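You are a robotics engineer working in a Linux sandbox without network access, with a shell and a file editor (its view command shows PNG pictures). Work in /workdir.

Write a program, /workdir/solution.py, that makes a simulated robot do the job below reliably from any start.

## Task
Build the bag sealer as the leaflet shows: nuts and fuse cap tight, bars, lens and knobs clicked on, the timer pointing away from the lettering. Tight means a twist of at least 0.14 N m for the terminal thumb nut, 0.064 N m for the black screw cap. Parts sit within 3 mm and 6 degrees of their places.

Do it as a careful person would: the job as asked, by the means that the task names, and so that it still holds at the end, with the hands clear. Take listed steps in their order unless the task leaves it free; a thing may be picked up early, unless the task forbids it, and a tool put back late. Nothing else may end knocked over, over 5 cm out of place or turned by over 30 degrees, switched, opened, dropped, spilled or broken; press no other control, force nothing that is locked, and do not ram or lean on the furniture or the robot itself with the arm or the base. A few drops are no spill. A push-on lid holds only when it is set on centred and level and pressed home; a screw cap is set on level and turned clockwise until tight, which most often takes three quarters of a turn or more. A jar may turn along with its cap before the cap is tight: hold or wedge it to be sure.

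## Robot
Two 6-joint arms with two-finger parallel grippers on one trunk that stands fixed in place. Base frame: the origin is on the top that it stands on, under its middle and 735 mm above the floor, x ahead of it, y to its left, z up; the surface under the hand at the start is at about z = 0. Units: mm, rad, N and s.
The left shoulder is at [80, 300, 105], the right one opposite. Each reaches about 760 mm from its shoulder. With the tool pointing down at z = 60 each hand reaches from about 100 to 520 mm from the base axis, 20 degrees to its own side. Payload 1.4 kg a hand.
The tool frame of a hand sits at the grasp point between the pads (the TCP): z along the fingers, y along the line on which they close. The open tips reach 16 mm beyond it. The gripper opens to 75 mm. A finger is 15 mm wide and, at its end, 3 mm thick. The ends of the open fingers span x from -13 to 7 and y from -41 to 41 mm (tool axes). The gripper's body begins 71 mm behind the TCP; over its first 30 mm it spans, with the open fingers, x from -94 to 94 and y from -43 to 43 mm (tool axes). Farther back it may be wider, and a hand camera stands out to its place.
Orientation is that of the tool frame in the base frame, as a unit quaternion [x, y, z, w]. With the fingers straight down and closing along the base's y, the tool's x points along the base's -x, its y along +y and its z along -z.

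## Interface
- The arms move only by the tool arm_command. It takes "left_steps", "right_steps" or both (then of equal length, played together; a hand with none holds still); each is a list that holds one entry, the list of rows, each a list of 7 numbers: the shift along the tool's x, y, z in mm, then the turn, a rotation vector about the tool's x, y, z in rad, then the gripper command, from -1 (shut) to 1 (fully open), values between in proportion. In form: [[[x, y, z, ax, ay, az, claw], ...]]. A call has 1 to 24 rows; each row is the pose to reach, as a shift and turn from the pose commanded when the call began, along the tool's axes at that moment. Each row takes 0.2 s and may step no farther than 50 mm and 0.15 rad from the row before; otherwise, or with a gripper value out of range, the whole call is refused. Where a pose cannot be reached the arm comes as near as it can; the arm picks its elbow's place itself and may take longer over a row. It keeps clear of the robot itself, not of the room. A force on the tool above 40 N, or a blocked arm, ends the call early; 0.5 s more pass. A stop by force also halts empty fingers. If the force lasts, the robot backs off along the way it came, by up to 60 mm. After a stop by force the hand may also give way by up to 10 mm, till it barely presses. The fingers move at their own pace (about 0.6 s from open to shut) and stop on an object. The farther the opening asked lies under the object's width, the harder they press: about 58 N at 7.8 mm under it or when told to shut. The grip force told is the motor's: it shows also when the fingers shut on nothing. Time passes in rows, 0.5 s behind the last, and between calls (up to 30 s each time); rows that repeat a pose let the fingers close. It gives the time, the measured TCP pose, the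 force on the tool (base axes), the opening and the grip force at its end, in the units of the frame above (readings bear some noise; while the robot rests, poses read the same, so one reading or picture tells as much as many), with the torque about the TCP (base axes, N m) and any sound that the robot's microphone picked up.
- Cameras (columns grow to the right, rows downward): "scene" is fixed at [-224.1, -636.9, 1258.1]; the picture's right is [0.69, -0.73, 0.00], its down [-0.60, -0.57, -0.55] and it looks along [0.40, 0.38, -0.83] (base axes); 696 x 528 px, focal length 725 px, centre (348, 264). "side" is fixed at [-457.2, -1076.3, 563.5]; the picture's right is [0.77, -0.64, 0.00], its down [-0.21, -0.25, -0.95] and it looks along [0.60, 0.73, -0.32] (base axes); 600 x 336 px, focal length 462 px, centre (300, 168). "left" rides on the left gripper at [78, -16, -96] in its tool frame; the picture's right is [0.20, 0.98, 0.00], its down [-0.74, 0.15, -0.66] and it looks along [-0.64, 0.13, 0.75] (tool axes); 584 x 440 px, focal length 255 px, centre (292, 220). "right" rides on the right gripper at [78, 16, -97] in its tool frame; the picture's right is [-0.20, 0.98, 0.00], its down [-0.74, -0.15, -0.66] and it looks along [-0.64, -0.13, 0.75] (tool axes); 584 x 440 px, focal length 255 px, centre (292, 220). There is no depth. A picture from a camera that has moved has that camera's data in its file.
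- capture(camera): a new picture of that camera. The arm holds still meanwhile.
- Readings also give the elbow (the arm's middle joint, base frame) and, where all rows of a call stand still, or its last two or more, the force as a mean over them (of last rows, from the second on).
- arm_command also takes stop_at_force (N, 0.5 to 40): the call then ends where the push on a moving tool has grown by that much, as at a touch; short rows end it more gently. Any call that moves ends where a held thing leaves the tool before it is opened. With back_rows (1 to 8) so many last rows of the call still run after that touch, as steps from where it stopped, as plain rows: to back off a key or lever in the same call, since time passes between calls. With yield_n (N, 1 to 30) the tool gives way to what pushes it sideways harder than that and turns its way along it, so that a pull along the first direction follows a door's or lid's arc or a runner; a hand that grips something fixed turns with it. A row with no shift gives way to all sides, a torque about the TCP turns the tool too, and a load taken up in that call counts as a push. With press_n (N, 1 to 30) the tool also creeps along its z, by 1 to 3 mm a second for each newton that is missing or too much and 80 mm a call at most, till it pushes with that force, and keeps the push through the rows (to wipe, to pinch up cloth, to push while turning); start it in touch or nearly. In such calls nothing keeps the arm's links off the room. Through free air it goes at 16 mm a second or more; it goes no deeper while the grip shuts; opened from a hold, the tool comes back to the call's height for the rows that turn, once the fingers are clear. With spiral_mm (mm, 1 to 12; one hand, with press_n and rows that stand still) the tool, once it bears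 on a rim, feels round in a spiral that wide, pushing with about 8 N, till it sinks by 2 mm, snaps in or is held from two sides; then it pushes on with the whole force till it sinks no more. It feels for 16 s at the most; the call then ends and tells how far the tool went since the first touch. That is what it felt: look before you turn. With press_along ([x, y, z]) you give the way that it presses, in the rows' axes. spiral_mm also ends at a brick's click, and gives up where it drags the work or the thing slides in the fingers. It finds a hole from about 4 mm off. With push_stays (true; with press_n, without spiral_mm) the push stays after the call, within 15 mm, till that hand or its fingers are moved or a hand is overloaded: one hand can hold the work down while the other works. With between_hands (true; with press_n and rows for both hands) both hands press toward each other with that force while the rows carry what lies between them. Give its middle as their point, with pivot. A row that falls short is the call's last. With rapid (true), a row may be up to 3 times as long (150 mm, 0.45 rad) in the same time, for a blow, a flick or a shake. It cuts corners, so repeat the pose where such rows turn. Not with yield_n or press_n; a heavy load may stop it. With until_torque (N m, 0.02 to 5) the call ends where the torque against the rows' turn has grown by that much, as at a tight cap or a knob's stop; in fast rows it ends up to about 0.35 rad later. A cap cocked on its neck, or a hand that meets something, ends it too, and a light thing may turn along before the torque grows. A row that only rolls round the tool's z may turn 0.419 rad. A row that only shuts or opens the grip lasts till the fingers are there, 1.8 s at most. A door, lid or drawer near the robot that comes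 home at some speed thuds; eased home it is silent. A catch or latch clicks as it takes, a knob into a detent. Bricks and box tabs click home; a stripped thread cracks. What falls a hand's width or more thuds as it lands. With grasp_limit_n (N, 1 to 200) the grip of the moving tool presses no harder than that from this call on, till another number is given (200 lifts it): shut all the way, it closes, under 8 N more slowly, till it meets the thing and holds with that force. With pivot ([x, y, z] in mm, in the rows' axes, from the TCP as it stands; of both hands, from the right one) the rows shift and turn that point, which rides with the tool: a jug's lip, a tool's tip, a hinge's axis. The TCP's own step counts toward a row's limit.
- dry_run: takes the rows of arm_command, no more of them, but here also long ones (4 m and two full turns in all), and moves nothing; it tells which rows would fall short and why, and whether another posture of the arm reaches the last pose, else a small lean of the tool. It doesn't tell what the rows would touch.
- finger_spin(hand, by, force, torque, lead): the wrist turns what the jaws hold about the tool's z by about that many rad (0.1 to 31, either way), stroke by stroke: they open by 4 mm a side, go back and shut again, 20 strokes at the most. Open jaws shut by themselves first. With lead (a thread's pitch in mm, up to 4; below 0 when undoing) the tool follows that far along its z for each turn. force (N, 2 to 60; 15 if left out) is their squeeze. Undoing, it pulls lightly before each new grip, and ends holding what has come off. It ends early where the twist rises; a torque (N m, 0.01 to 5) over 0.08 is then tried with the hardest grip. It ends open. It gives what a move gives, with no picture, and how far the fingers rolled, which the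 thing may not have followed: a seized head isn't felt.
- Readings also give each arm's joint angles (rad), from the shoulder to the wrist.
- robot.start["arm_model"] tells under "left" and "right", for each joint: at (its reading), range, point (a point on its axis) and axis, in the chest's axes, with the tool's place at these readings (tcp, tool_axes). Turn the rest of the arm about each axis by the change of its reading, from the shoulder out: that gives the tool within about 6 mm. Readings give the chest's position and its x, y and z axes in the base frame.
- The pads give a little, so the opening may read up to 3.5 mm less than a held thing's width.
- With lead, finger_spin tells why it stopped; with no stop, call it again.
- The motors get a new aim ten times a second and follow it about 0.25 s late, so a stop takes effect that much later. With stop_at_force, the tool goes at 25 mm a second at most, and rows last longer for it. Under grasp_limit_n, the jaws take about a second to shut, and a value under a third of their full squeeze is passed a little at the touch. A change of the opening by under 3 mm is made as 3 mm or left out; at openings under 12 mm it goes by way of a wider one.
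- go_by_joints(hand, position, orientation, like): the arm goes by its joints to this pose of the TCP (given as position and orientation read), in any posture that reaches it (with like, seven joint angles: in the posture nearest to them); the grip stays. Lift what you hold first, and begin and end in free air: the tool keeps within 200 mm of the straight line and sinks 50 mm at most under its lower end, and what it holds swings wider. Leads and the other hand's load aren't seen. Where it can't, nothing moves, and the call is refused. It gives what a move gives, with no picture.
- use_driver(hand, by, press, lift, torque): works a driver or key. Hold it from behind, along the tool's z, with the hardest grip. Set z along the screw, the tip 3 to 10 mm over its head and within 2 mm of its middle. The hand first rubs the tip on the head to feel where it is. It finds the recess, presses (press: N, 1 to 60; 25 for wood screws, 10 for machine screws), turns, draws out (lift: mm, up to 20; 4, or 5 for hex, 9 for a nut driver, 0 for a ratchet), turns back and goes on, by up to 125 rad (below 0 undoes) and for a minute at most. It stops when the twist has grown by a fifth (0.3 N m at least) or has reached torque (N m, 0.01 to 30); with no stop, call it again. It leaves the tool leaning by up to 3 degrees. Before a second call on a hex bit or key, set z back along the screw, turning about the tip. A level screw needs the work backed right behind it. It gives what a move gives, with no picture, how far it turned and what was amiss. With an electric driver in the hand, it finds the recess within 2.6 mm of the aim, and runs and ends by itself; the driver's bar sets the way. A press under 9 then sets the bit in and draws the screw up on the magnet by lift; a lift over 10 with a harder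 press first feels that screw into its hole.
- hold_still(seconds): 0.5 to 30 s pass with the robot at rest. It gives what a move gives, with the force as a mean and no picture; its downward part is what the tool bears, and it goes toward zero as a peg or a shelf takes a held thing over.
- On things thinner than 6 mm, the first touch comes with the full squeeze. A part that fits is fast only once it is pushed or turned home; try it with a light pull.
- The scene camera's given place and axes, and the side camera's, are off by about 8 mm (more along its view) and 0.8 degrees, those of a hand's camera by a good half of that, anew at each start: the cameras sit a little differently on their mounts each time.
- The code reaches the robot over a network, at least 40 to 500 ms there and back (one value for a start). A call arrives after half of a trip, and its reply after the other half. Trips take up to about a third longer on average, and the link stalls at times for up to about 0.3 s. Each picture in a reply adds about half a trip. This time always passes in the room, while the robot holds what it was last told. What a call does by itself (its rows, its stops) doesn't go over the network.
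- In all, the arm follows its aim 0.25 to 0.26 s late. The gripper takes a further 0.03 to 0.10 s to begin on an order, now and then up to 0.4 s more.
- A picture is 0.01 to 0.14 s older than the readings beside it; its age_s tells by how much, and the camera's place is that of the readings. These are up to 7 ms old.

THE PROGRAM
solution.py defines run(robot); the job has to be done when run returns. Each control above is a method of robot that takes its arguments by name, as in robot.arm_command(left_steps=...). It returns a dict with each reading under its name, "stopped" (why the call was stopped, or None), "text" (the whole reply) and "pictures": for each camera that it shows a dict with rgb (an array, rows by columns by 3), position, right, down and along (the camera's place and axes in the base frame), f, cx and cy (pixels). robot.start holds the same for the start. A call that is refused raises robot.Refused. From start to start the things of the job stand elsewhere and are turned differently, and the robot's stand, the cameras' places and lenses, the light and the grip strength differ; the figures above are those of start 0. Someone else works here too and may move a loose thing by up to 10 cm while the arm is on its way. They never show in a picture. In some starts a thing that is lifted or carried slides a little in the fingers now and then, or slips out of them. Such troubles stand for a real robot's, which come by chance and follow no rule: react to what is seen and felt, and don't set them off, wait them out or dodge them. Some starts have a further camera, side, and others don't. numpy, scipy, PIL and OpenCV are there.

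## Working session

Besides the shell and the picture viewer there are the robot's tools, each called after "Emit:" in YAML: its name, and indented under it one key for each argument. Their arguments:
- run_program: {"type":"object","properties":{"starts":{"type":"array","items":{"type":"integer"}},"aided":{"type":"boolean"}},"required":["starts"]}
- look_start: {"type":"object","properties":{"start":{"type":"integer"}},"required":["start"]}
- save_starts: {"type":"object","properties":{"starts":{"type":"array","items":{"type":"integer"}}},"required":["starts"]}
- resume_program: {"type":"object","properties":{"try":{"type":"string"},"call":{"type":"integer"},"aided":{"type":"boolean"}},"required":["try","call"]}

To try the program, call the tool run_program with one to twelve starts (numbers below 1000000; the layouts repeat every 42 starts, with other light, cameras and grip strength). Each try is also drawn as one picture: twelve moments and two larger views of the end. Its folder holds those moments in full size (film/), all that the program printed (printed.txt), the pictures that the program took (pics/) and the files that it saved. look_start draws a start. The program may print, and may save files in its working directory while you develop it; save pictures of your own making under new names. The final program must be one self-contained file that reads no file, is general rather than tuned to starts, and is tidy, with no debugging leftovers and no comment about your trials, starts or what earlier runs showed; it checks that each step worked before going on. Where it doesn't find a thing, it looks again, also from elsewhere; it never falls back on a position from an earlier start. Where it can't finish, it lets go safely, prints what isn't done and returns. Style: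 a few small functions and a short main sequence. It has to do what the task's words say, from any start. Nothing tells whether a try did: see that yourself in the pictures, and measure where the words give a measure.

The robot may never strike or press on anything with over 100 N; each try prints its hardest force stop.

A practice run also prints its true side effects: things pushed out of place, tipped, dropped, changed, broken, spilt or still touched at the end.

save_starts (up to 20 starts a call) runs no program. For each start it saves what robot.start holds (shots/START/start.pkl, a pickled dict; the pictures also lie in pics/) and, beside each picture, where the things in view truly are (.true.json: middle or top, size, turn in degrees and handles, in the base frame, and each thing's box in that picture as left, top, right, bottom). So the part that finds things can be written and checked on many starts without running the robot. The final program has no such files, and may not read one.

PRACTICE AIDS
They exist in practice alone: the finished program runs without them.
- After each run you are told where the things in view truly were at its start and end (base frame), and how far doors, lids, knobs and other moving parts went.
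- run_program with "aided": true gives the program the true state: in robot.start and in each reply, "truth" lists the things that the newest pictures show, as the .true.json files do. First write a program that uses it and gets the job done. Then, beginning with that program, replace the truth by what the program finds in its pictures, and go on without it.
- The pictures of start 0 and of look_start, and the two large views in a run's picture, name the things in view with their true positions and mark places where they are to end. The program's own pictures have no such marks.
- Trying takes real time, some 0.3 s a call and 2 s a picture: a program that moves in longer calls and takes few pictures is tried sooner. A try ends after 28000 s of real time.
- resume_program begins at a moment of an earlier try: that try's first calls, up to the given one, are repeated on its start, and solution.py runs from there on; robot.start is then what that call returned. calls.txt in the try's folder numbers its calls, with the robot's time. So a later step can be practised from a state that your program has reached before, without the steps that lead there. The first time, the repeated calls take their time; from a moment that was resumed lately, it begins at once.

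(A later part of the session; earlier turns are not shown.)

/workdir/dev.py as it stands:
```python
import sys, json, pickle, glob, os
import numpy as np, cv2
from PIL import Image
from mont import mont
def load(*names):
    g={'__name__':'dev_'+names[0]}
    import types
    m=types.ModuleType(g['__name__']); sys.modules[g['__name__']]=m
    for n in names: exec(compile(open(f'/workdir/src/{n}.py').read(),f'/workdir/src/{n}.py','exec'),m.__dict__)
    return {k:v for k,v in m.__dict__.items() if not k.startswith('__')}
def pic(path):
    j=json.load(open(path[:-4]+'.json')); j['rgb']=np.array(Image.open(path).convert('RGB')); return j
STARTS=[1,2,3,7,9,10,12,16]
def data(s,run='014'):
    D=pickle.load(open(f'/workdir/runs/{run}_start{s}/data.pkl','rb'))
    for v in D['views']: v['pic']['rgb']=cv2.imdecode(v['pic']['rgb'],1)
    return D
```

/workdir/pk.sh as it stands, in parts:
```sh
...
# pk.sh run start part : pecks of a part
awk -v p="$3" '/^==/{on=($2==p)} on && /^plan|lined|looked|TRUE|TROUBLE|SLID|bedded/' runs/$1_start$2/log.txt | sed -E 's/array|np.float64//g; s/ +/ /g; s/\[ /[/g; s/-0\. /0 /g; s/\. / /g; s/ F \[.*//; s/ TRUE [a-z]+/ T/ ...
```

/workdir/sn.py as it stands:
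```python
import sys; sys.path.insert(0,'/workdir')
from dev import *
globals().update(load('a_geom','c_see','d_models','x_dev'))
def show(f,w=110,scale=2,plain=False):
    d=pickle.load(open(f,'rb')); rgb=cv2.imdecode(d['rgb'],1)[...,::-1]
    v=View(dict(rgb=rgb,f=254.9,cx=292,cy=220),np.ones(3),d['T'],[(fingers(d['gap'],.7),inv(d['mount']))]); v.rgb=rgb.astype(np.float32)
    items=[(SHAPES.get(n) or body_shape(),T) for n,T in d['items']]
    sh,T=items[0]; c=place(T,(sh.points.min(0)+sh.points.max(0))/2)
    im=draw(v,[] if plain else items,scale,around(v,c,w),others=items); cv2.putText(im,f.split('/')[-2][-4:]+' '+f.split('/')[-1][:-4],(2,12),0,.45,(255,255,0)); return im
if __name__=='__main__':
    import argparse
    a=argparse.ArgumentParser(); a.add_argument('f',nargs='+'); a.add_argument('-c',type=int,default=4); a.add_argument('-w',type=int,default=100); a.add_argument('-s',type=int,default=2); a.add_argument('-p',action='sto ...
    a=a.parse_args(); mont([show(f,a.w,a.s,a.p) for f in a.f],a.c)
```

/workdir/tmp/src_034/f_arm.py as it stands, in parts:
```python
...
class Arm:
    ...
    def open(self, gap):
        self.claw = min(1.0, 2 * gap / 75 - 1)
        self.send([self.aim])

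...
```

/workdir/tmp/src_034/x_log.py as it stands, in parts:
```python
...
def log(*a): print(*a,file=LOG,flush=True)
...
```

```bash
cd /workdir; f(){ sed -E 's/array|np.float64//g; s/ +/ /g; s/\[ /[/g' | cut -c1-${1:-200}; }; awk '/^== pin/{on=1} /TROUBLE/{on=0} on && /lined|entered|slid|wiggled|push|relaxed|>>|looked|TRUE|inspect|SLID|^plan|gap.*width/' runs/034_start40/log.txt | f 120 | sed -n 3,60p; for r in 034 033 032 031 030 028; do for d in runs/${r}_start*; do awk -v d=$d '/^==/{on=($2=="pin")} on && /looked/{l=$0; getline; gsub(/array|np.float64|[()]/,""); sub(/ F \[.*/,"",l); print substr(d,6), l, $0}' $d/log.txt 2>/dev/null; done; done | f 120
```

```text
 TRUE pin (([428., 4., -77.]), 1, (64.0))
plan pin right take 1.5 on 3.3 direct 4.9 spots 0 contact [0 0 11] tilt -67.5 inset 11
 gap 16.5 width 17.4 50.8
 lined [-0.6 -1.9 49.4] tilt 0.6 F [0.8 0.3 -0. ] gap 16.5
 entered [-0.5 -0.1 45.4] tilt 0.6 F [0.2 -0.8 1.5] gap 16.5
 slid [4.8 0.5 42.9] tilt 0.6 F [1. -0. 1.6] gap 16.5
 slid [4.5 -0.1 42. ] tilt 0.9 F [-0.8 -3.4 0.9] gap 16.5
 wiggled [4.1 -1.1 36.9] tilt 0.4 F [1.7 1.9 1.3] gap 16.5
 slid [3.9 -0.5 37. ] tilt 1.2 F [0.2 -0.6 -0.3] gap 16.5
 slid [3.8 -0.6 36.7] tilt 1.2 F [1.9 1.3 0.4] gap 16.5
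 wiggled [3.5 -0.7 31.8] tilt 0.8 F [2.3 3.5 1.8] gap 16.5
 slid [3.4 -0.2 29.3] tilt 1.0 F [0.9 0.6 0.7] gap 16.5
 slid [3.3 -0.3 28.7] tilt 1.0 F [0.7 -0.4 0.9] gap 16.5
 wiggled [2.9 -0.6 23.9] tilt 0.8 F [-0.6 -1.8 0.9] gap 16.5
 slid [3.1 -0.6 21.4] tilt 0.7 F [-0.1 -0.5 0.7] gap 16.5
 slid [2.9 -0.4 20.4] tilt 0.7 F [0.2 0.4 0.3] gap 16.5
 wiggled [2.7 -0.7 16.2] tilt 0.6 F [0.3 -0.5 1.2] gap 16.5
 slid [2.7 -0.3 14.2] tilt 0.9 F [0.1 0.6 -0. ] gap 16.5
 slid [3. -1. 10.6] tilt 0.8 F [0.4 -2.8 -1.3] gap 16.5
 slid [3.1 -0.7 10.6] tilt 0.7 F [0.1 -0.8 0.7] gap 16.5
 wiggled [3.4 -0.8 9.4] tilt 0.6 F [-0.2 -0.6 2.8] gap 16.5
 slid [3.6 -0.7 9.9] tilt 0.6 F [-0.8 -1.5 1.3] gap 16.5
 wiggled [3.6 -0.7 7.6] tilt 0.5 F [0.1 2.7 6.8] gap 16.5
 slid [3.3 -0.3 9.2] tilt 0.7 F [-0.9 -1. 2. ] gap 16.5
 looked [2.1 -0.6 9.5] tilt 1.6 F [-0.9 -1. 2. ] gap 16.5
 TRUE pin (([-0.1, -9.9, -0. ]), 3, (0.0))
 push 10 [2. -1. 7.3] tilt 1.7 F [-0.6 -0.9 7.5] gap 16.5
 relaxed [1.6 -0.7 9.4] tilt 1.6 F [-1.2 0.1 0.6] gap 16.5
 TRUE pin (([-0.1, -9.9, -0. ]), 3, (0.0))
 inspect 0.28 0.74 [-0.2 0. 0.2 -0.5 -0.1 -0. ] [0.5 -0.2 9.3 -2.3 1.1 -1. ]
 TRUE pin (([-0.1, -9.9, -0. ]), 3, (0.0))
plan pin left take 1.5 on 1.4 direct 2.9 spots 0 contact [0 0 11] tilt 60.0 inset 11
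 gap 16.5 width 17.4 50.7
 SLID 0.53 [-1.5 0.1 5.4 -0.1 23.5 0. ]
 lined [-0.3 -4.8 49.8] tilt 1.4 F [0.2 0.8 -1.7] gap 16.5
 entered [-0.3 2.6 44.1] tilt 0.6 F [-0.4 -0.8 1.1] gap 16.5
 slid [-0.4 0.6 38.3] tilt 0.2 F [0.2 -2.9 0.7] gap 16.5
 slid [0.7 0.1 32.3] tilt 0.3 F [0.7 -1. 1.3] gap 16.5
 slid [-0.3 1.2 27.1] tilt 0.3 F [-0.1 0.4 0.4] gap 16.5
 slid [-0.3 1.2 22.6] tilt 0.2 F [0.8 -0.7 1.4] gap 16.5
 slid [1.9 0.5 17. ] tilt 0.3 F [1.3 -2.5 0.9] gap 16.5
 slid [3.2 0.2 12.8] tilt 0.6 F [2.2 -0.3 3.2] gap 16.5
 slid [3.9 0.5 8.9] tilt 0.9 F [2.3 2.8 4.7] gap 16.5
 slid [5.9 -4. 3.2] tilt 0.9 F [1.7 0.8 2.6] gap 16.5
 slid [6.4 -6.6 -0.6] tilt 1.2 F [2.2 1.6 2.8] gap 16.5
 looked [6.9 -6.7 -1.3] tilt 1.8 F [2.2 1.6 2.8] gap 16.5
 TRUE pin (([5.6, -5.5, 19. ]), 24, (-1.0))
034_start30 looked [0.5 0.6 0.4] tilt 0.1 TRUE pin [-0.6, -0.4, 0. ], 2, 1.0
034_start31 looked [0.4 0.1 0.5] tilt 1.1 TRUE pin [0.7, -1.9, 0. ], 15, 2.0
034_start32 looked [0.2 0.6 0.1] tilt 1.9 TRUE pin [-0.1, 0.5, 1. ], 48, 0.0
034_start33 looked [-0.1 -0.2 1.6] tilt 0.9 TRUE pin [-0.1, -2.9, 0. ], 17, -1.0
034_start34 looked [0.6 -0. 0.4] tilt 0.8 TRUE pin [0.2, -1. , 1. ], 20, 0.0
034_start35 looked [-0.3 0.1 1. ] tilt 0.7 TRUE pin [0.1, 0.4, 0. ], 46, -1.0
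034_start37 looked [0.9 -0.1 0.5] tilt 0.9 TRUE pin [1.1, 0.4, -0. ], 30, -1.0
034_start38 looked [0.4 -0.6 0.9] tilt 1.1 TRUE pin [-0.9, 0.1, 0. ], 14, 0.0
034_start39 looked [0.7 -0.1 0.7] tilt 1.5 TRUE pin [0. , 0.6, 0. ], 2, 0.0
034_start40 looked [2.1 -0.6 9.5] tilt 1.6 TRUE pin [-0.1, -9.9, -0. ], 3, 0.0
034_start40 looked [6.9 -6.7 -1.3] tilt 1.8 TRUE pin [5.6, -5.5, 19. ], 24, -1.0
034_start40 looked [-4.6 0.3 14.8] tilt 1.3 yaw 0.3 TRUE lever [-8.9, 1.5, 11.2], 7, 1.0
034_start40 looked [0.4 -0.1 0.4] tilt 1.0 TRUE pin [-0.8, 0.1, 0. ], 30, 1.0
034_start41 looked [0.6 -0.5 0.2] tilt 1.1 TRUE pin [0.2, -1.5, 0. ], 83, -2.0
030_start12 looked [-0.3 0.1 1. ] tilt 2.0 TRUE pin [-0.2, -0.7, -1. ], 15, 1.0
030_start12 looked [0.2 -0.1 1.9] tilt 2.3 TRUE pin [-0.2, -0.7, -1. ], 19, 0.0
030_start13 looked [1. -0.4 45.7] tilt 0.6 TRUE pin [0.6, -45.9, 2. ], 15, -1.0
030_start13 looked [0.8 0.3 0.6] tilt 2.1 TRUE pin [-0.3, -0.4, -0. ], 15, 0.0
030_start20 looked [0.9 -0. 0.6] tilt 1.1 TRUE pin [0.5, 0.2, 0. ], 2, 0.0
030_start20 looked [0.8 0.3 1.7] tilt 0.9 TRUE pin [0.5, 0.2, 0. ], 15, 0.0
030_start22 looked [-0. -0.2 0.2] tilt 0.2 TRUE pin [-0.7, 0.4, 0. ], 46, -1.0
030_start23 looked [1.3 -0.1 0. ] tilt 0.5 TRUE pin [-0.9, -0.1, -1. ], 15, 0.0
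030_start24 looked [0.2 0.2 0.5] tilt 1.2 TRUE pin [0.2, 0.5, 0. ], 113, -179.0
030_start24 looked [-0.2 0.1 3.3] tilt 0.4 TRUE pin [0.2, 0.5, -1. ], 95, 178.0
030_start25 looked [-0.1 0.2 0.9] tilt 0.4 TRUE pin [-0.6, -1.9, 0. ], 9, 1.0
030_start28 looked [-7.4 -6.1 46.3] tilt 2.2 TRUE pin [3.2, -45.7, -9. ], 19, 1.0
030_start28 looked [-9.1 -8.4 46.7] tilt 1.2 TRUE pin [5.1, -45.2, -12. ], 18, 1.0
030_start28 looked [-8.9 -7.1 46.6] tilt 2.0 TRUE pin [4.8, -48. , -11. ], 17, 2.0
030_start28 looked [-12.3 -9.7 46.7] tilt 1.0 TRUE pin [5.8, -47.7, -15. ], 16, 1.0
030_start28 looked [-7.3 -7.5 46.4] tilt 1.5 TRUE pin [5.8, -47.7, -10. ], 16, 1.0
030_start28 looked [-9.7 -9.9 46.6] tilt 0.7 TRUE pin [7.7, -47.2, -12. ], 15, 1.0
030_start28 looked [-8.9 -6.8 46.4] tilt 0.8 TRUE pin [4.6, -47.1, -11. ], 15, 1.0
030_start28 looked [-8.7 -8.7 46.4] tilt 0.6 TRUE pin [6.8, -47.5, -11. ], 14, 0.0
030_start28 looked [0.2 -0. 6. ] tilt 1.5 yaw 0.2 TRUE lever [-1.4, 0.6, 11.2], 11, 1.0
030_start28 looked [8.4 -0.3 0.3] tilt 1.0 TRUE pin [5.4, -6.3, 20. ], 23, -8.0
030_start28 looked [2.5 0.2 9.5] tilt 0.3 yaw 0.3 TRUE lever [3.7, 1. , 12.2], 10, 1.0
030_start28 looked [1.1 0.5 2.7] tilt 0.8 TRUE pin [-0.5, -3.8, 0. ], 14, 0.0
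030_start29 looked [0.4 0.1 0.8] tilt 0.7 TRUE pin [0.8, 0.7, 0. ], 13, 0.0
030_start29 looked [1. 0.6 2.1] tilt 1.0 TRUE pin [0.1, -0.5, -0. ], 16, 1.0
028_start11 looked [-0.5 0.2 -0.1] tilt 3.5 TRUE pin [-0.1, -1. , 0. ], 16, -1.0
028_start13 looked [2.1 -0.9 19.8] tilt 2.3 TRUE pin [1. , -19.5, 1. ], 103, -164.0
028_start13 looked [0.9 -2. 3. ] tilt 1.2 TRUE pin [0.2, -3.4, 0. ], 103, -172.0
028_start13 looked [-2.9 -1. 1.4] tilt 2.8 TRUE pin [5.8, -0.4, 16. ], 104, 173.0
028_start13 looked [10.2 4.7 0.2] tilt 2.6 TRUE pin [-4.7, -4.2, 19. ], 150, -171.0
028_start13 looked [-2. 1.1 2.4] tilt 0.2 TRUE pin [-0.2, -29.8, 23. ], 79, -140.0
028_start13 looked [2.1 -0.3 1.2] tilt 0.9 TRUE pin [8.1, -25.3, 19. ], 80, -161.0
028_start13 looked [-0.6 0.7 1.1] tilt 0.5 TRUE pin [-0.4, -22.8, 23. ], 91, 168.0
028_start13 looked [-4.9 0.5 4.2] tilt 1.9 TRUE pin [-0.2, -18.7, 17. ], 99, 178.0
028_start13 looked [-5.6 0.5 4. ] tilt 2.1 TRUE pin [0. , -19.6, 17. ], 97, 179.0
028_start13 looked [-4.7 0.2 4.2] tilt 0.8 TRUE pin [0. , -19.6, 17. ], 97, 179.0
028_start13 looked [-5.5 0.8 4.3] tilt 1.7 TRUE pin [0. , -19.6, 17. ], 97, 179.0
028_start13 looked [-7. -1.1 4.9] tilt 2.6 TRUE pin [2. , -19.3, 15. ], 98, 179.0
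028_start13 looked [-7.3 -0.7 4.8] tilt 1.3 TRUE pin [1. , -19.5, 15. ], 98, -180.0
028_start13 looked [-5.7 -0.4 4.1] tilt 2.5 TRUE pin [1. , -19.5, 17. ], 98, -180.0
028_start13 looked [-6.6 -0.7 4.5] tilt 2.9 TRUE pin [1. , -19.5, 16. ], 98, -180.0
028_start14 looked [0.9 -0. 11.2] tilt 0.4 TRUE pin [-0.3, -12.5, 0. ], 23, 1.0
028_start14 looked [-0.1 -0.3 2.1] tilt 0.9 TRUE pin [-0.1, -3.5, 0. ], 23, 2.0
028_start15 looked [1.5 0.1 27.1] tilt 0.9 TRUE pin [0.5, -26.3, 0. ], 2, 0.0
028_start15 looked [1.5 0.3 23.3] tilt 1.0 TRUE pin [-0. , -22.2, 0. ], 2, 0.0
028_start15 looked [-0.1 0.4 0. ] tilt 2.2 TRUE pin [0.6, -0.2, 0. ], 2, 0.0
028_start17 looked [-0.3 -0.2 35.5] tilt 0.6 TRUE pin [-1. , -35.4, 1. ], 1, 1.0
028_start17 looked [0.9 -0.3 1.8] tilt 0.4 TRUE pin [-1. , -2.4, 0. ], 1, 0.0
028_start18 looked [-1.5 -0.2 34.9] tilt 2.3 TRUE pin [-0.2, -35.9, 1. ], 48, 0.0
028_start18 looked [2.3 1. 45.3] tilt 1.0 TRUE pin [-1.2, -47.3, -4. ], 48, 0.0
028_start18 looked [2.7 2. 45.4] tilt 1.1 TRUE pin [-0.2, -47.1, -5. ], 48, 0.0
028_start18 looked [3.8 1. 45.5] tilt 1.4 TRUE pin [-2.2, -47.5, -5. ], 48, 0.0
028_start18 looked [-1.9 -0.1 22.6] tilt 2.9 TRUE pin [-0.3, -23.8, 1. ], 49, -1.0
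028_start18 looked [1.7 2.6 45.3] tilt 0.8 TRUE pin [0.8, -46.9, -4. ], 48, 0.0
028_start18 looked [-1.3 0.4 14.4] tilt 2.1 TRUE pin [0.3, -15.5, 1. ], 49, 0.0
028_start18 looked [-1.6 0.5 13.1] tilt 2.1 TRUE pin [0.1, -14.5, 1. ], 49, -1.0
028_start18 looked [0.6 -0.5 0.1] tilt 4.1 TRUE pin [-1.1, -1.6, 0. ], 50, 0.0
028_start19 looked [-0.2 -0.1 0.3] tilt 2.6 TRUE pin [-1. , -1.4, 0. ], 79, 7.0
028_start21 looked [-0.7 0.6 0.4] tilt 1.5 TRUE pin [0.2, -1.6, 0. ], 1, -1.0
028_start22 looked [0.4 0.2 39.3] tilt 1.6 TRUE pin [0.7, -39.8, -0. ], 66, -4.0
028_start22 looked [0.3 0.1 39.2] tilt 1.7 TRUE pin [0.7, -39.8, -0. ], 66, -4.0
028_start22 looked [0.8 -0. 39.3] tilt 1.0 TRUE pin [0.7, -39.8, -0. ], 66, -3.0
028_start22 looked [0.2 0. 39.1] tilt 2.0 TRUE pin [0.7, -39.8, 1. ], 66, -4.0
028_start22 looked [-0.8 -0.2 39.1] tilt 2.0 TRUE pin [0.7, -39.8, 1. ], 66, -5.0
028_start22 looked [-0.1 -0.2 39. ] tilt 2.2 TRUE pin [0.7, -39.8, 1. ], 66, -5.0
028_start22 looked [-0.5 -0.6 39. ] tilt 2.0 TRUE pin [-0.3, -40.1, 1. ], 66, -5.0
028_start22 looked [-0.2 -0.5 38.9] tilt 1.8 TRUE pin [-0.3, -40.1, 1. ], 66, -4.0
028_start22 looked [1.1 -0.7 38.9] tilt 1.6 TRUE pin [-0.3, -40.1, 0. ], 21, -1.0
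028_start22 looked [1.7 -0.1 38.9] tilt 1.4 TRUE pin [0.7, -39.8, 0. ], 22, -1.0
028_start22 looked [1.3 -0.6 38.9] tilt 1.6 TRUE pin [-0.3, -40.1, 0. ], 22, -1.0
028_start22 looked [2.3 -0.5 39. ] tilt 1.0 TRUE pin [0.7, -39.8, 0. ], 22, -1.0
028_start22 looked [1.4 -0.4 38.9] tilt 1.5 TRUE pin [0.7, -39.8, 0. ], 22, -1.0
028_start22 looked [1.7 0.3 39. ] tilt 1.8 TRUE pin [0.7, -39.8, 0. ], 22, -1.0
028_start22 looked [1.7 -0.5 39. ] tilt 1.4 TRUE pin [0.5, -38.9, 0. ], 23, -1.0
028_start22 looked [-0.6 -0.1 38.7] tilt 2.6 TRUE pin [0.5, -38.9, 1. ], 24, -3.0
028_start22 looked [2.9 -1.1 38.5] tilt 1.4 TRUE pin [0.5, -38.9, 0. ], 6, 1.0
028_start22 looked [3.5 -0.7 38.5] tilt 1.7 TRUE pin [0.7, -39.8, -1. ], 6, 1.0
028_start22 looked [2.9 -0.9 38.5] tilt 1.8 TRUE pin [0.5, -38.9, 0. ], 6, 1.0
028_start22 looked [3.3 -1.4 38.4] tilt 1.7 TRUE pin [0.5, -38.9, -1. ], 6, 1.0
028_start22 looked [2.2 -1. 38.4] tilt 2.5 TRUE pin [0.5, -38.9, 0. ], 6, 0.0
028_start22 looked [2.7 -0.7 38.5] tilt 2.4 TRUE pin [0.5, -38.9, 0. ], 7, 1.0
028_start22 looked [2.1 -1.1 38.4] tilt 2.2 TRUE pin [0.5, -38.9, 0. ], 7, 0.0
028_start22 looked [2.1 -0.9 38.5] tilt 2.0 TRUE pin [0.5, -38.9, 0. ], 8, 1.0
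028_start22 looked [-0.8 0.2 38.6] tilt 1.3 TRUE pin [0.5, -38.9, 1. ], 49, -2.0
028_start22 looked [-0.2 0. 38.9] tilt 0.8 TRUE pin [0.5, -38.9, 0. ], 49, -2.0
028_start22 looked [-0.3 -0.2 39. ] tilt 0.9 TRUE pin [0.5, -38.9, 0. ], 49, -2.0
028_start22 looked [0.1 0. 39.1] tilt 0.8 TRUE pin [0.5, -38.9, 0. ], 48, -1.0
028_start22 looked [-1.1 -0.3 38.7] tilt 1.1 TRUE pin [0.5, -38.9, 1. ], 48, -2.0
028_start22 looked [-0.2 0.5 39.1] tilt 0.8 TRUE pin [0.5, -38.9, 1. ], 48, -1.0
028_start22 looked [-0.9 0. 39. ] tilt 1.1 TRUE pin [0.5, -38.9, 1. ], 48, -2.0
028_start22 looked [-1. -0.2 39. ] tilt 1.1 TRUE pin [0.5, -38.9, 1. ], 48, -2.0
028_start22 looked [0.8 -0.4 38.8] tilt 1.7 TRUE pin [0.5, -38.9, 0. ], 28, -2.0
028_start22 looked [1. -0.6 38.8] tilt 1.4 TRUE pin [0.5, -38.9, 0. ], 28, -2.0
028_start22 looked [1.2 -0.7 38.8] tilt 1.4 TRUE pin [-0.5, -39.1, 0. ], 28, -1.0
028_start22 looked [2.3 -0.2 38.9] tilt 0.3 TRUE pin [0.5, -38.9, 0. ], 29, 0.0
028_start22 looked [0.8 -0.5 39. ] tilt 1.2 TRUE pin [-0.5, -39.1, 1. ], 29, -1.0
028_start22 looked [0.5 -0. 38.8] tilt 0.8 TRUE pin [0.5, -38.9, 1. ], 29, -1.0
028_start22 looked [1. -0.7 39. ] tilt 2.0 TRUE pin [0.5, -38.9, 0. ], 29, -2.0
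028_start22 looked [0.3 -0. 38.8] tilt 1.4 TRUE pin [0.5, -38.9, 1. ], 30, -2.0
028_start22 looked [0. 0.6 39.1] tilt 1.9 TRUE pin [1.4, -38.6, 1. ], 45, -2.0
028_start22 looked [0.4 -0. 39.1] tilt 1.4 TRUE pin [0.5, -38.9, -0. ], 45, -2.0
028_start22 looked [-0. 0.1 39. ] tilt 1.7 TRUE pin [0.5, -38.9, 1. ], 45, -2.0
028_start22 looked [0.1 0.1 39. ] tilt 1.7 TRUE pin [0.5, -38.9, -0. ], 45, -2.0
028_start22 looked [-0.5 0.8 39. ] tilt 2.0 TRUE pin [1.4, -38.6, 1. ], 45, -2.0
028_start22 looked [-0.2 0.4 39. ] tilt 2.1 TRUE pin [0.5, -38.9, 1. ], 45, -2.0
028_start22 looked [-0.1 -0.7 39. ] tilt 1.9 TRUE pin [0.2, -37.9, 1. ], 45, -2.0
028_start22 looked [-0.5 -0.3 39. ] tilt 1.8 TRUE pin [0.5, -38.9, 1. ], 45, -2.0
028_start22 looked [0.8 -0.6 38.7] tilt 1.5 TRUE pin [0.2, -37.9, -0. ], 30, -1.0
028_start22 looked [1.2 -0.3 38.7] tilt 1.2 TRUE pin [-0.7, -38.1, -0. ], 30, -1.0
028_start22 looked [1.5 -0.5 38.8] tilt 1.5 TRUE pin [-0.7, -38.1, -0. ], 30, -1.0
028_start22 looked [1.9 -0.5 38.7] tilt 0.3 TRUE pin [-0.5, -39.1, -1. ], 30, 0.0
028_start22 looked [1.1 0.3 38.9] tilt 1.4 TRUE pin [-0.5, -39.1, -0. ], 30, -1.0
028_start22 looked [1.6 0.1 38.9] tilt 1.2 TRUE pin [-0.5, -39.1, -0. ], 30, -1.0
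028_start22 looked [0.6 -0.1 38.8] tilt 1.7 TRUE pin [-0.5, -39.1, -0. ], 30, -2.0
028_start22 looked [0.5 0.5 38.9] tilt 1.7 TRUE pin [-0.5, -39.1, 1. ], 30, -2.0
028_start22 looked [1.8 0. 38.3] tilt 1.8 TRUE pin [-0.5, -39.1, 1. ], 15, 1.0
028_start22 looked [1.8 -0.2 38.4] tilt 1.6 TRUE pin [-0.5, -39.1, -0. ], 15, 0.0
028_start22 looked [2.1 -0.9 38.4] tilt 1.5 TRUE pin [-0.5, -39.1, -0. ], 15, 0.0
028_start22 looked [2.8 -1.4 38.4] tilt 1.7 TRUE pin [-0.5, -39.1, -0. ], 15, 0.0
028_start22 looked [1.5 -1. 38.5] tilt 2.3 TRUE pin [-1.5, -39.3, -0. ], 15, -1.0
028_start22 looked [2.1 -0.6 38.5] tilt 1.8 TRUE pin [-0.5, -39.1, -0. ], 15, 0.0
028_start22 looked [1.9 -1. 38.4] tilt 2.0 TRUE pin [-0.5, -39.1, -0. ], 14, 0.0
028_start22 looked [2.3 -0.5 38.4] tilt 1.9 TRUE pin [-0.5, -39.1, -0. ], 15, 0.0
028_start22 looked [-0.4 0.5 38.5] tilt 1.5 TRUE pin [0.5, -38.9, -0. ], 47, -2.0
028_start22 looked [-1.1 0.4 38.5] tilt 2.2 TRUE pin [-0.5, -39.1, 1. ], 46, -2.0
028_start22 looked [-0.9 -0.2 38.5] tilt 2.1 TRUE pin [-0.5, -39.1, 1. ], 47, -3.0
028_start22 looked [-1.1 0.9 38.5] tilt 2.3 TRUE pin [0.5, -38.9, 1. ], 47, -2.0
028_start22 looked [-1.2 1. 38.5] tilt 2.0 TRUE pin [0.5, -38.9, 1. ], 46, -2.0
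028_start22 looked [-0.5 0.8 38.7] tilt 1.7 TRUE pin [0.5, -38.9, 1. ], 46, -2.0
028_start22 looked [-0.8 -0.3 38.5] tilt 2.2 TRUE pin [-0.5, -39.1, 1. ], 47, -3.0
028_start22 looked [-1.7 0.8 38.6] tilt 1.8 TRUE pin [0.5, -38.9, 2. ], 47, -2.0
028_start22 looked [0.6 -0.3 38.7] tilt 1.6 TRUE pin [-0.5, -39.1, 0. ], 30, -2.0
028_start22 looked [1.6 0. 38.8] tilt 1.0 TRUE pin [-0.5, -39.1, 0. ], 30, -1.0
028_start22 looked [0.5 -1. 38.8] tilt 1.8 TRUE pin [-1.5, -39.3, 1. ], 30, -2.0
028_start22 looked [0.9 -1.2 38.7] tilt 1.7 TRUE pin [-1.5, -39.3, 0. ], 30, -2.0
028_start22 looked [-0.2 -0.8 38.6] tilt 2.0 TRUE pin [-1.5, -39.3, 1. ], 30, -3.0
028_start22 looked [0.7 -0.3 38.8] tilt 1.7 TRUE pin [-0.5, -39.1, 0. ], 30, -2.0
028_start22 looked [0. -1.4 38.6] tilt 1.7 TRUE pin [-1.7, -38.3, 0. ], 30, -2.0
028_start22 looked [-0.4 -0.5 38.6] tilt 1.1 TRUE pin [-0.5, -39.1, 1. ], 30, -2.0
028_start22 looked [0.7 -0.7 38.2] tilt 0.7 TRUE pin [-0.5, -39.1, -0. ], 14, -1.0
028_start22 looked [2.5 -0.3 38.2] tilt 0.8 TRUE pin [0.5, -38.9, -0. ], 15, 0.0
028_start22 looked [2.8 -1.2 38.5] tilt 2.9 TRUE pin [-0.7, -38.1, -0. ], 15, 0.0
028_start22 looked [3.2 -0.5 38.5] tilt 3.0 TRUE pin [-0.5, -39.1, -0. ], 15, 0.0
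028_start22 looked [2.1 -1.1 38.5] tilt 3.0 TRUE pin [-0.7, -38.1, -0. ], 15, 0.0
028_start22 looked [1. 0.1 38.2] tilt 0.7 TRUE pin [0.5, -38.9, -0. ], 15, -1.0
028_start22 looked [1.1 -1.2 38. ] tilt 0.5 TRUE pin [-1.7, -38.3, -0. ], 15, 0.0
028_start22 looked [2.6 -1. 38.6] tilt 2.7 TRUE pin [-0.7, -38.1, -0. ], 15, 0.0
028_start22 looked [0. 0.2 39.2] tilt 2.2 TRUE pin [-0.7, -38.1, 1. ], 45, -3.0
028_start22 looked [0.1 0.5 39.2] tilt 2.0 TRUE pin [0.2, -37.9, 1. ], 45, -2.0
028_start22 looked [-0.1 -0.5 39.2] tilt 2.4 TRUE pin [-0.7, -38.1, 1. ], 45, -3.0
028_start22 looked [1. 0.1 39.2] tilt 1.1 TRUE pin [-0.7, -38.1, -0. ], 45, -1.0
028_start22 looked [-0.3 -0.1 39.2] tilt 1.8 TRUE pin [-0.7, -38.1, 1. ], 45, -2.0
028_start22 looked [0.2 0.3 39.2] tilt 1.9 TRUE pin [0.2, -37.9, 1. ], 45, -2.0
028_start22 looked [-0.5 -0.2 39.2] tilt 1.9 TRUE pin [-0.7, -38.1, 1. ], 45, -2.0
028_start22 looked [-0.8 0.1 39.4] tilt 1.8 TRUE pin [-0.7, -38.1, 2. ], 45, -2.0
028_start22 looked [-2.1 0.3 38.3] tilt 1.4 TRUE pin [0.2, -37.9, 1. ], 75, -8.0
028_start22 looked [-1.6 1.5 38.2] tilt 1.5 TRUE pin [1.2, -37.7, 0. ], 75, -3.0
028_start22 looked [-2.4 1.3 38.2] tilt 1.3 TRUE pin [1.2, -37.7, 1. ], 75, -5.0
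028_start22 looked [-1.7 0.3 38.2] tilt 0.9 TRUE pin [0.2, -37.9, 1. ], 75, -7.0
028_start22 looked [-2. 0.8 38.2] tilt 1.2 TRUE pin [0.2, -37.9, 1. ], 76, -6.0
028_start22 looked [-2. 0.5 38.2] tilt 1.1 TRUE pin [0.2, -37.9, 1. ], 76, -8.0
028_start22 looked [-1.7 0.1 38.3] tilt 1.2 TRUE pin [0.2, -37.9, 1. ], 76, -7.0
028_start22 looked [-2. 0.4 38.2] tilt 1.0 TRUE pin [0.2, -37.9, 1. ], 76, -6.0
```

```bash
cd /workdir; ls runs/034_start40/*pin*.pkl | tr '\n' ' ' | sed 's#runs/034_start40/##g'; cat runs/034_start40/printed.txt | head -20; cat tmp/o1.txt
```

```text
s145_p_pin.pkl s146_p_pin.pkl s147_p_pin.pkl s148_m_pin.pkl s149_m_pin.pkl s150_p_pin.pkl s151_p_pin.pkl s152_p_pin.pkl s153_m_pin.pkl s154_m_pin.pkl s155_m_pin.pkl s156_m_pin.pkl s157_m_pin.pkl s158_m_pin.pkl s159_m_pin.pkl s160_r_pin.pkl s161_p_pin.pkl s162_p_pin.pkl s163_p_pin.pkl s164_m_pin.pkl s165_m_pin.pkl s166_m_pin.pkl s167_m_pin.pkl s168_m_pin.pkl s169_m_pin.pkl s170_m_pin.pkl s171_m_pin.pkl s172_m_pin.pkl s186_p_pin.pkl s187_p_pin.pkl s188_p_pin.pkl s189_p_pin.pkl s190_m_pin.pkl s191_m_pin.pkl s192_p_pin.pkl s193_p_pin.pkl s194_p_pin.pkl s195_m_pin.pkl s196_m_pin.pkl s197_m_pin.pkl s198_m_pin.pkl s199_m_pin.pkl s200_m_pin.pkl s201_m_pin.pkl s202_m_pin.pkl s203_r_pin.pkl 034:36 51s  | nut3
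034:33 51s  | 
034:38 47s  | 
034:30 70s  | bar10
```

```bash
cd /workdir; python3 sn.py runs/034_start40/s16[34]_*.pkl runs/034_start40/s16[5678]_*.pkl runs/034_start40/s17[12]_*.pkl -w 130 -s 1.2 -c 4; ps aux | grep allseek | wc -l
```

```text
4
usage: sn.py [-h] [-c C] [-w W] [-s S] [-p] f [f ...]
sn.py: error: argument -s: invalid int value: '1.2'
```

View /workdir/tmp/m.png

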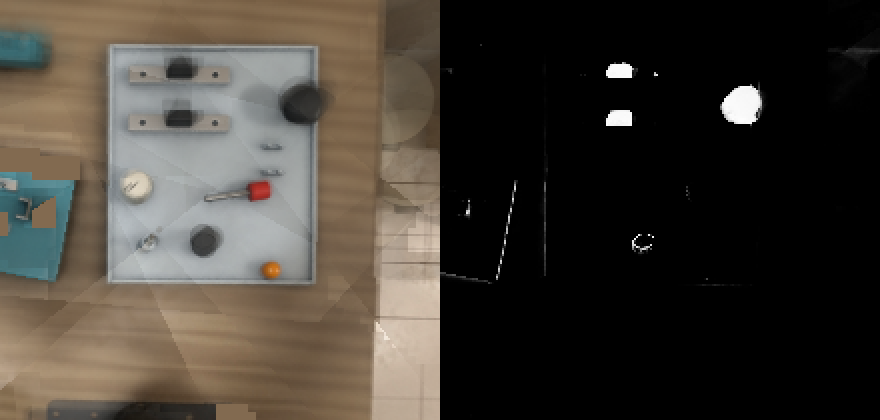

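```bash
cd /workdir; python3 sn.py runs/034_start40/s16[34]_*.pkl runs/034_start40/s16[5678]_*.pkl runs/034_start40/s17[12]_*.pkl -w 130 -s 1 -c 4
```

```text
(no output)
```

View /workdir/tmp/m.png

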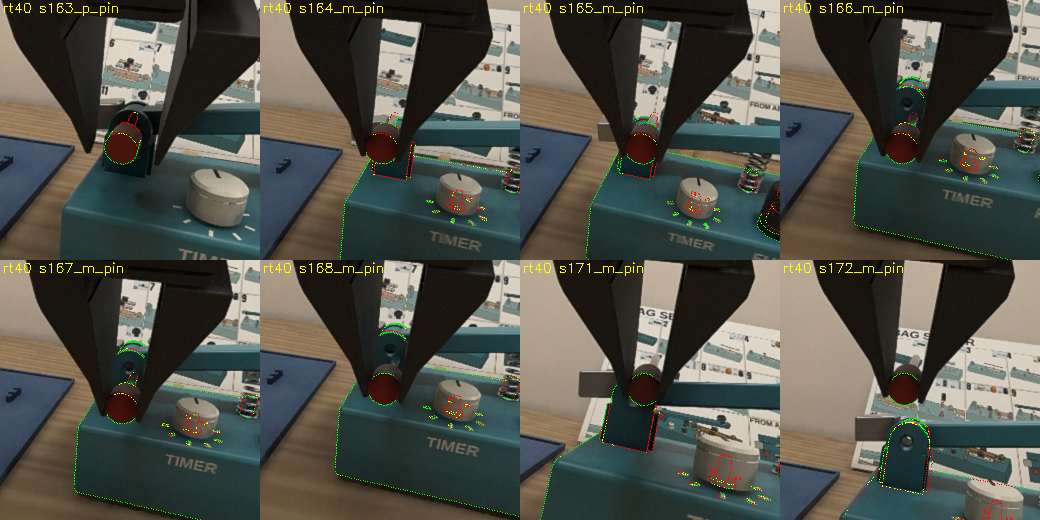

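```bash
cd /workdir; for r in 030 031 032 033 034; do for d in runs/${r}_start*; do [ -f $d/log.txt ] && awk -v d=${d#runs/} '/^==/{on=($2=="pin")} on&&/^plan pin/{if(!s) s=d; s=s" | "substr($3,1,1)" "$(NF-2)"/"$NF} on&&/lined/{s=s"."} on&&/SLID/{s=s"~"} on&&/UNSETT/{s=s"u"} on&&/TROUBLE/{s=s"!"} END{if(s) print s}' $d/log.txt; done; done | cut -c1-150; sleep 420; cat tmp/o1.txt
```

```text
030_start12 | r 60.0/11. | l 60.0/11.
030_start13 | r -90.0/11 | r -82.5/11 | r -75.0/11 | r -67.5/11..
030_start20 | r -97.5/11 | l -82.5/11 | l -75.0/11 | l -67.5/11 | l -82.5/11 | l -75.0/11 | l -67.5/11 | l -60.0/11 | l 67.5/13 | l -75.0/11 | l -67.5
030_start22 | r 90.0/11 | r -90.0/11.
030_start23 | r -75.0/11.
030_start24 | r -82.5/11 | r -90.0/11 | r -82.5/11 | r -97.5/11 | r -90.0/11 | r -90.0/11 | r -82.5/11 | r -97.5/11 | r -75.0/11 | r -67.5/11 | r -75.
030_start25 | r -75.0/11.
030_start28 | r 67.5/13........!. | r 105.0/11 | r -82.5/11 | r -90.0/11 | r -97.5/11 | r -75.0/11 | r -90.0/11 | r -82.5/11 | r -97.5/11 | r -75.0/11
030_start29 | r 82.5/11 | l 67.5/13. | l 52.5/11~! | r 135.0/11 | r -90.0/11 | r -82.5/11 | r -97.5/11 | r -75.0/11 | r -67.5/11 | r -105.0/11 | r -60
034_start30 | r 67.5/13.
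034_start31 | r -97.5/11uuuuu! | r 97.5/11 | l 67.5/13 | l 67.5/13.
034_start32 | r 60.0/11uu.
034_start33 | r -82.5/11u.
034_start34 | r -97.5/11 | l -82.5/11u.
034_start35 | l 67.5/11.
034_start37 | r 67.5/13u.
034_start38 | r -90.0/11uu.
034_start39 | r -82.5/11u.
034_start40 | r 105.0/11 | r -67.5/11. | l 60.0/11u~.!u.u | r 135.0/11 | r -82.5/11uuu.
034_start41 | r 67.5/13uuuuuu! | r -67.5/11.
034:36 51s  | nut3
034:33 51s  | 
034:38 47s  | 
034:30 70s  | bar10
034:31 98s  | bar14 nut3
034:32 51s  | 
034:34 101s  | bar18
034:35 92s  | bar13 timer9
034:37 55s spring:[13.  3. -4.] tilt 16/0 | timer9
034:39 72s  | bar10 timer9
034:40 70s  | bar11
034:41 48s  | 
030:12 72s  | bar11 knob9
030:13 74s  | bar10 timer2 spring9
030:16 48s  | spring9
030:20 49s  | 
030:22 51s  | 
030:23 54s  | timer9
```

```bash
cd /workdir; ls runs/034_start39/*nut*.pkl | sed 's#runs/034_start39/##g' | tr '\n' ' '; f=$(ls runs/034_start39/*p_nut.pkl | sed -n 4,9p); python3 sn.py $f -w 110 -s 2 -c 3
```

```text
s021_p_nut.pkl s022_p_nut.pkl s023_p_nut.pkl s024_m_nut.pkl s025_m_nut.pkl s026_m_nut.pkl s027_m_nut.pkl s028_m_nut.pkl s029_m_nut.pkl s030_m_nut.pkl s031_r_nut.pkl s032_r_nut.pkl s033_p_nut.pkl s034_p_nut.pkl s035_p_nut.pkl s036_p_nut.pkl s037_p_nut.pkl s038_p_nut.pkl s039_m_nut.pkl s040_m_nut.pkl s041_m_nut.pkl s042_m_nut.pkl s043_m_nut.pkl s044_m_nut.pkl s045_m_nut.pkl s046_m_nut.pkl s047_r_nut.pkl s048_r_nut.pkl 
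```

View /workdir/tmp/m.png

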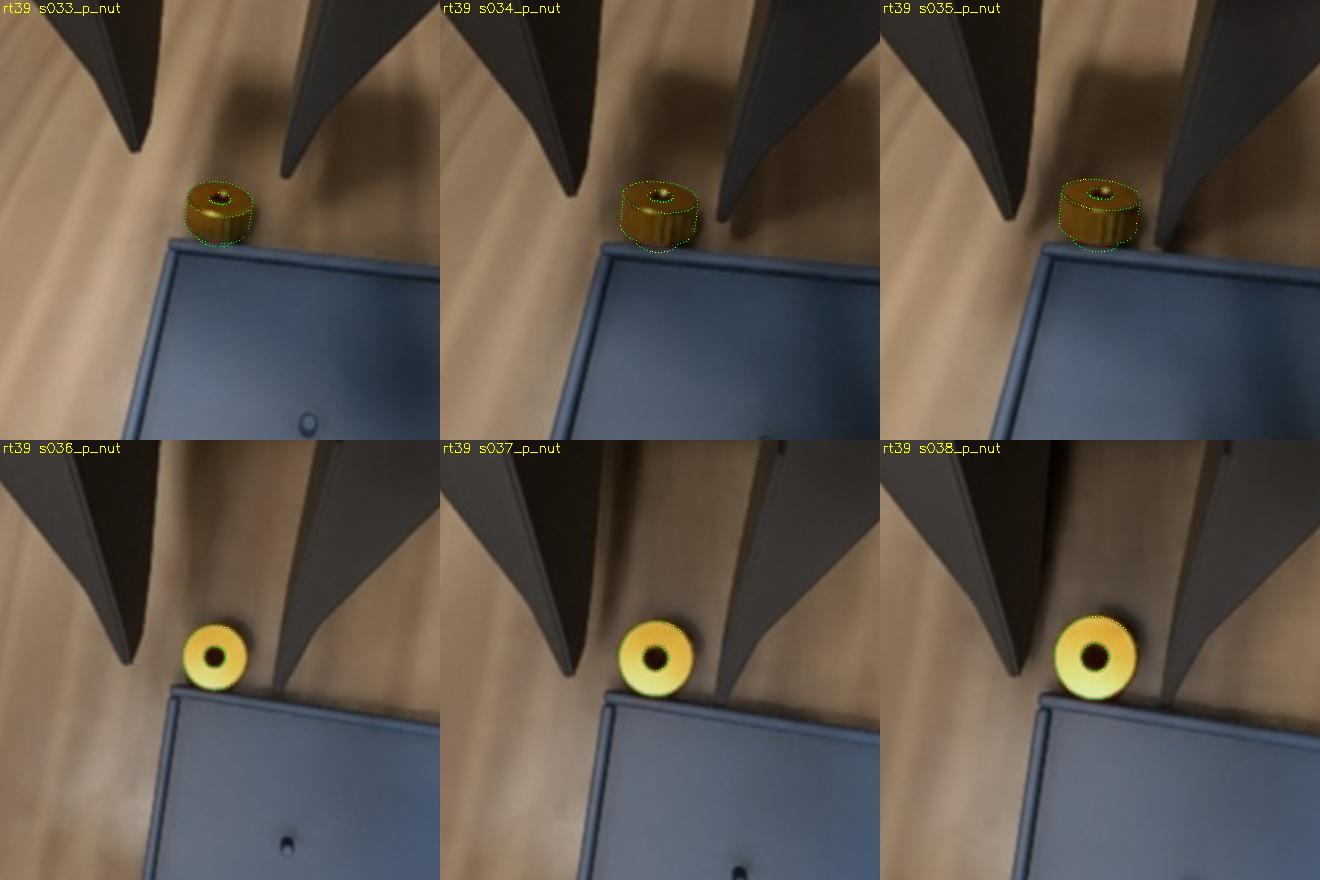

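```bash
cd /workdir; python3 - <<'E'
import re,glob,numpy as np
R=[]
for d in sorted(glob.glob('runs/03[04]_start*')):
    part=''
    for l in open(d+'/log.txt'):
        if l.startswith('=='): part=l.split()[1]
        if 'see h0' in l:
            v=[float(x) for x in re.findall(r'\[([^\]]*)\]',l)[-1].split()]; R.append((round(np.hypot(v[0],v[2]),1),d[5:],part,v[:3]))
a=np.array([r[0] for r in R]); print(len(a),np.percentile(a,[50,90,97,99])); print(*sorted(R)[-14:],sep='\n')
E
sleep 500; cat tmp/o1.txt | tail -n +19
```

```text
405 [1.  2.  3.1 5.6]
(np.float64(3.1), '030_start24', 'spring', [0.2, -0.0, 3.1])
(np.float64(3.1), '034_start30', 'lever', [-0.5, -1.0, -3.1])
(np.float64(3.5), '030_start27', 'cap', [0.6, 0.1, 3.4])
(np.float64(4.1), '030_start24', 'insulator', [0.6, -1.2, 4.1])
(np.float64(4.2), '030_start20', 'spring', [2.3, 2.2, 3.5])
(np.float64(4.4), '030_start12', 'spring', [-0.3, 0.7, 4.4])
(np.float64(4.8), '034_start40', 'lever', [-4.7, 0.9, -0.7])
(np.float64(4.9), '034_start39', 'nut', [-1.9, -2.8, 4.5])
(np.float64(5.6), '030_start25', 'bar', [-3.5, 3.1, 4.4])
(np.float64(5.6), '034_start34', 'pin', [-1.4, -1.9, 5.4])
(np.float64(7.3), '034_start38', 'strip', [-1.4, 1.7, 7.2])
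(np.float64(8.8), '030_start22', 'lever', [-8.7, -1.1, 1.2])
(np.float64(9.7), '030_start13', 'spring', [-4.9, 0.2, 8.4])
(np.float64(16.7), '030_start16', 'spring', [-9.5, -0.3, 13.7])
030:24 53s  | bar3
030:25 60s  | lever6 bar4
030:26 49s  | 
030:27 48s  | 
030:28 49s  | 
030:29 56s  | 
025:0 89s  | bar12 nut6
025:2 81s  | bar10
025:3 74s  | bar10
025:4 74s  | bar10
025:5 57s  | bar4
025:6 112s  | bar18 pin9 spring7
025:7 53s  | bar3
025:8 49s  | 
025:9 52s  | 
025:10 70s lens:[-5. -5.  0.] tilt 0/180 | bar10
```

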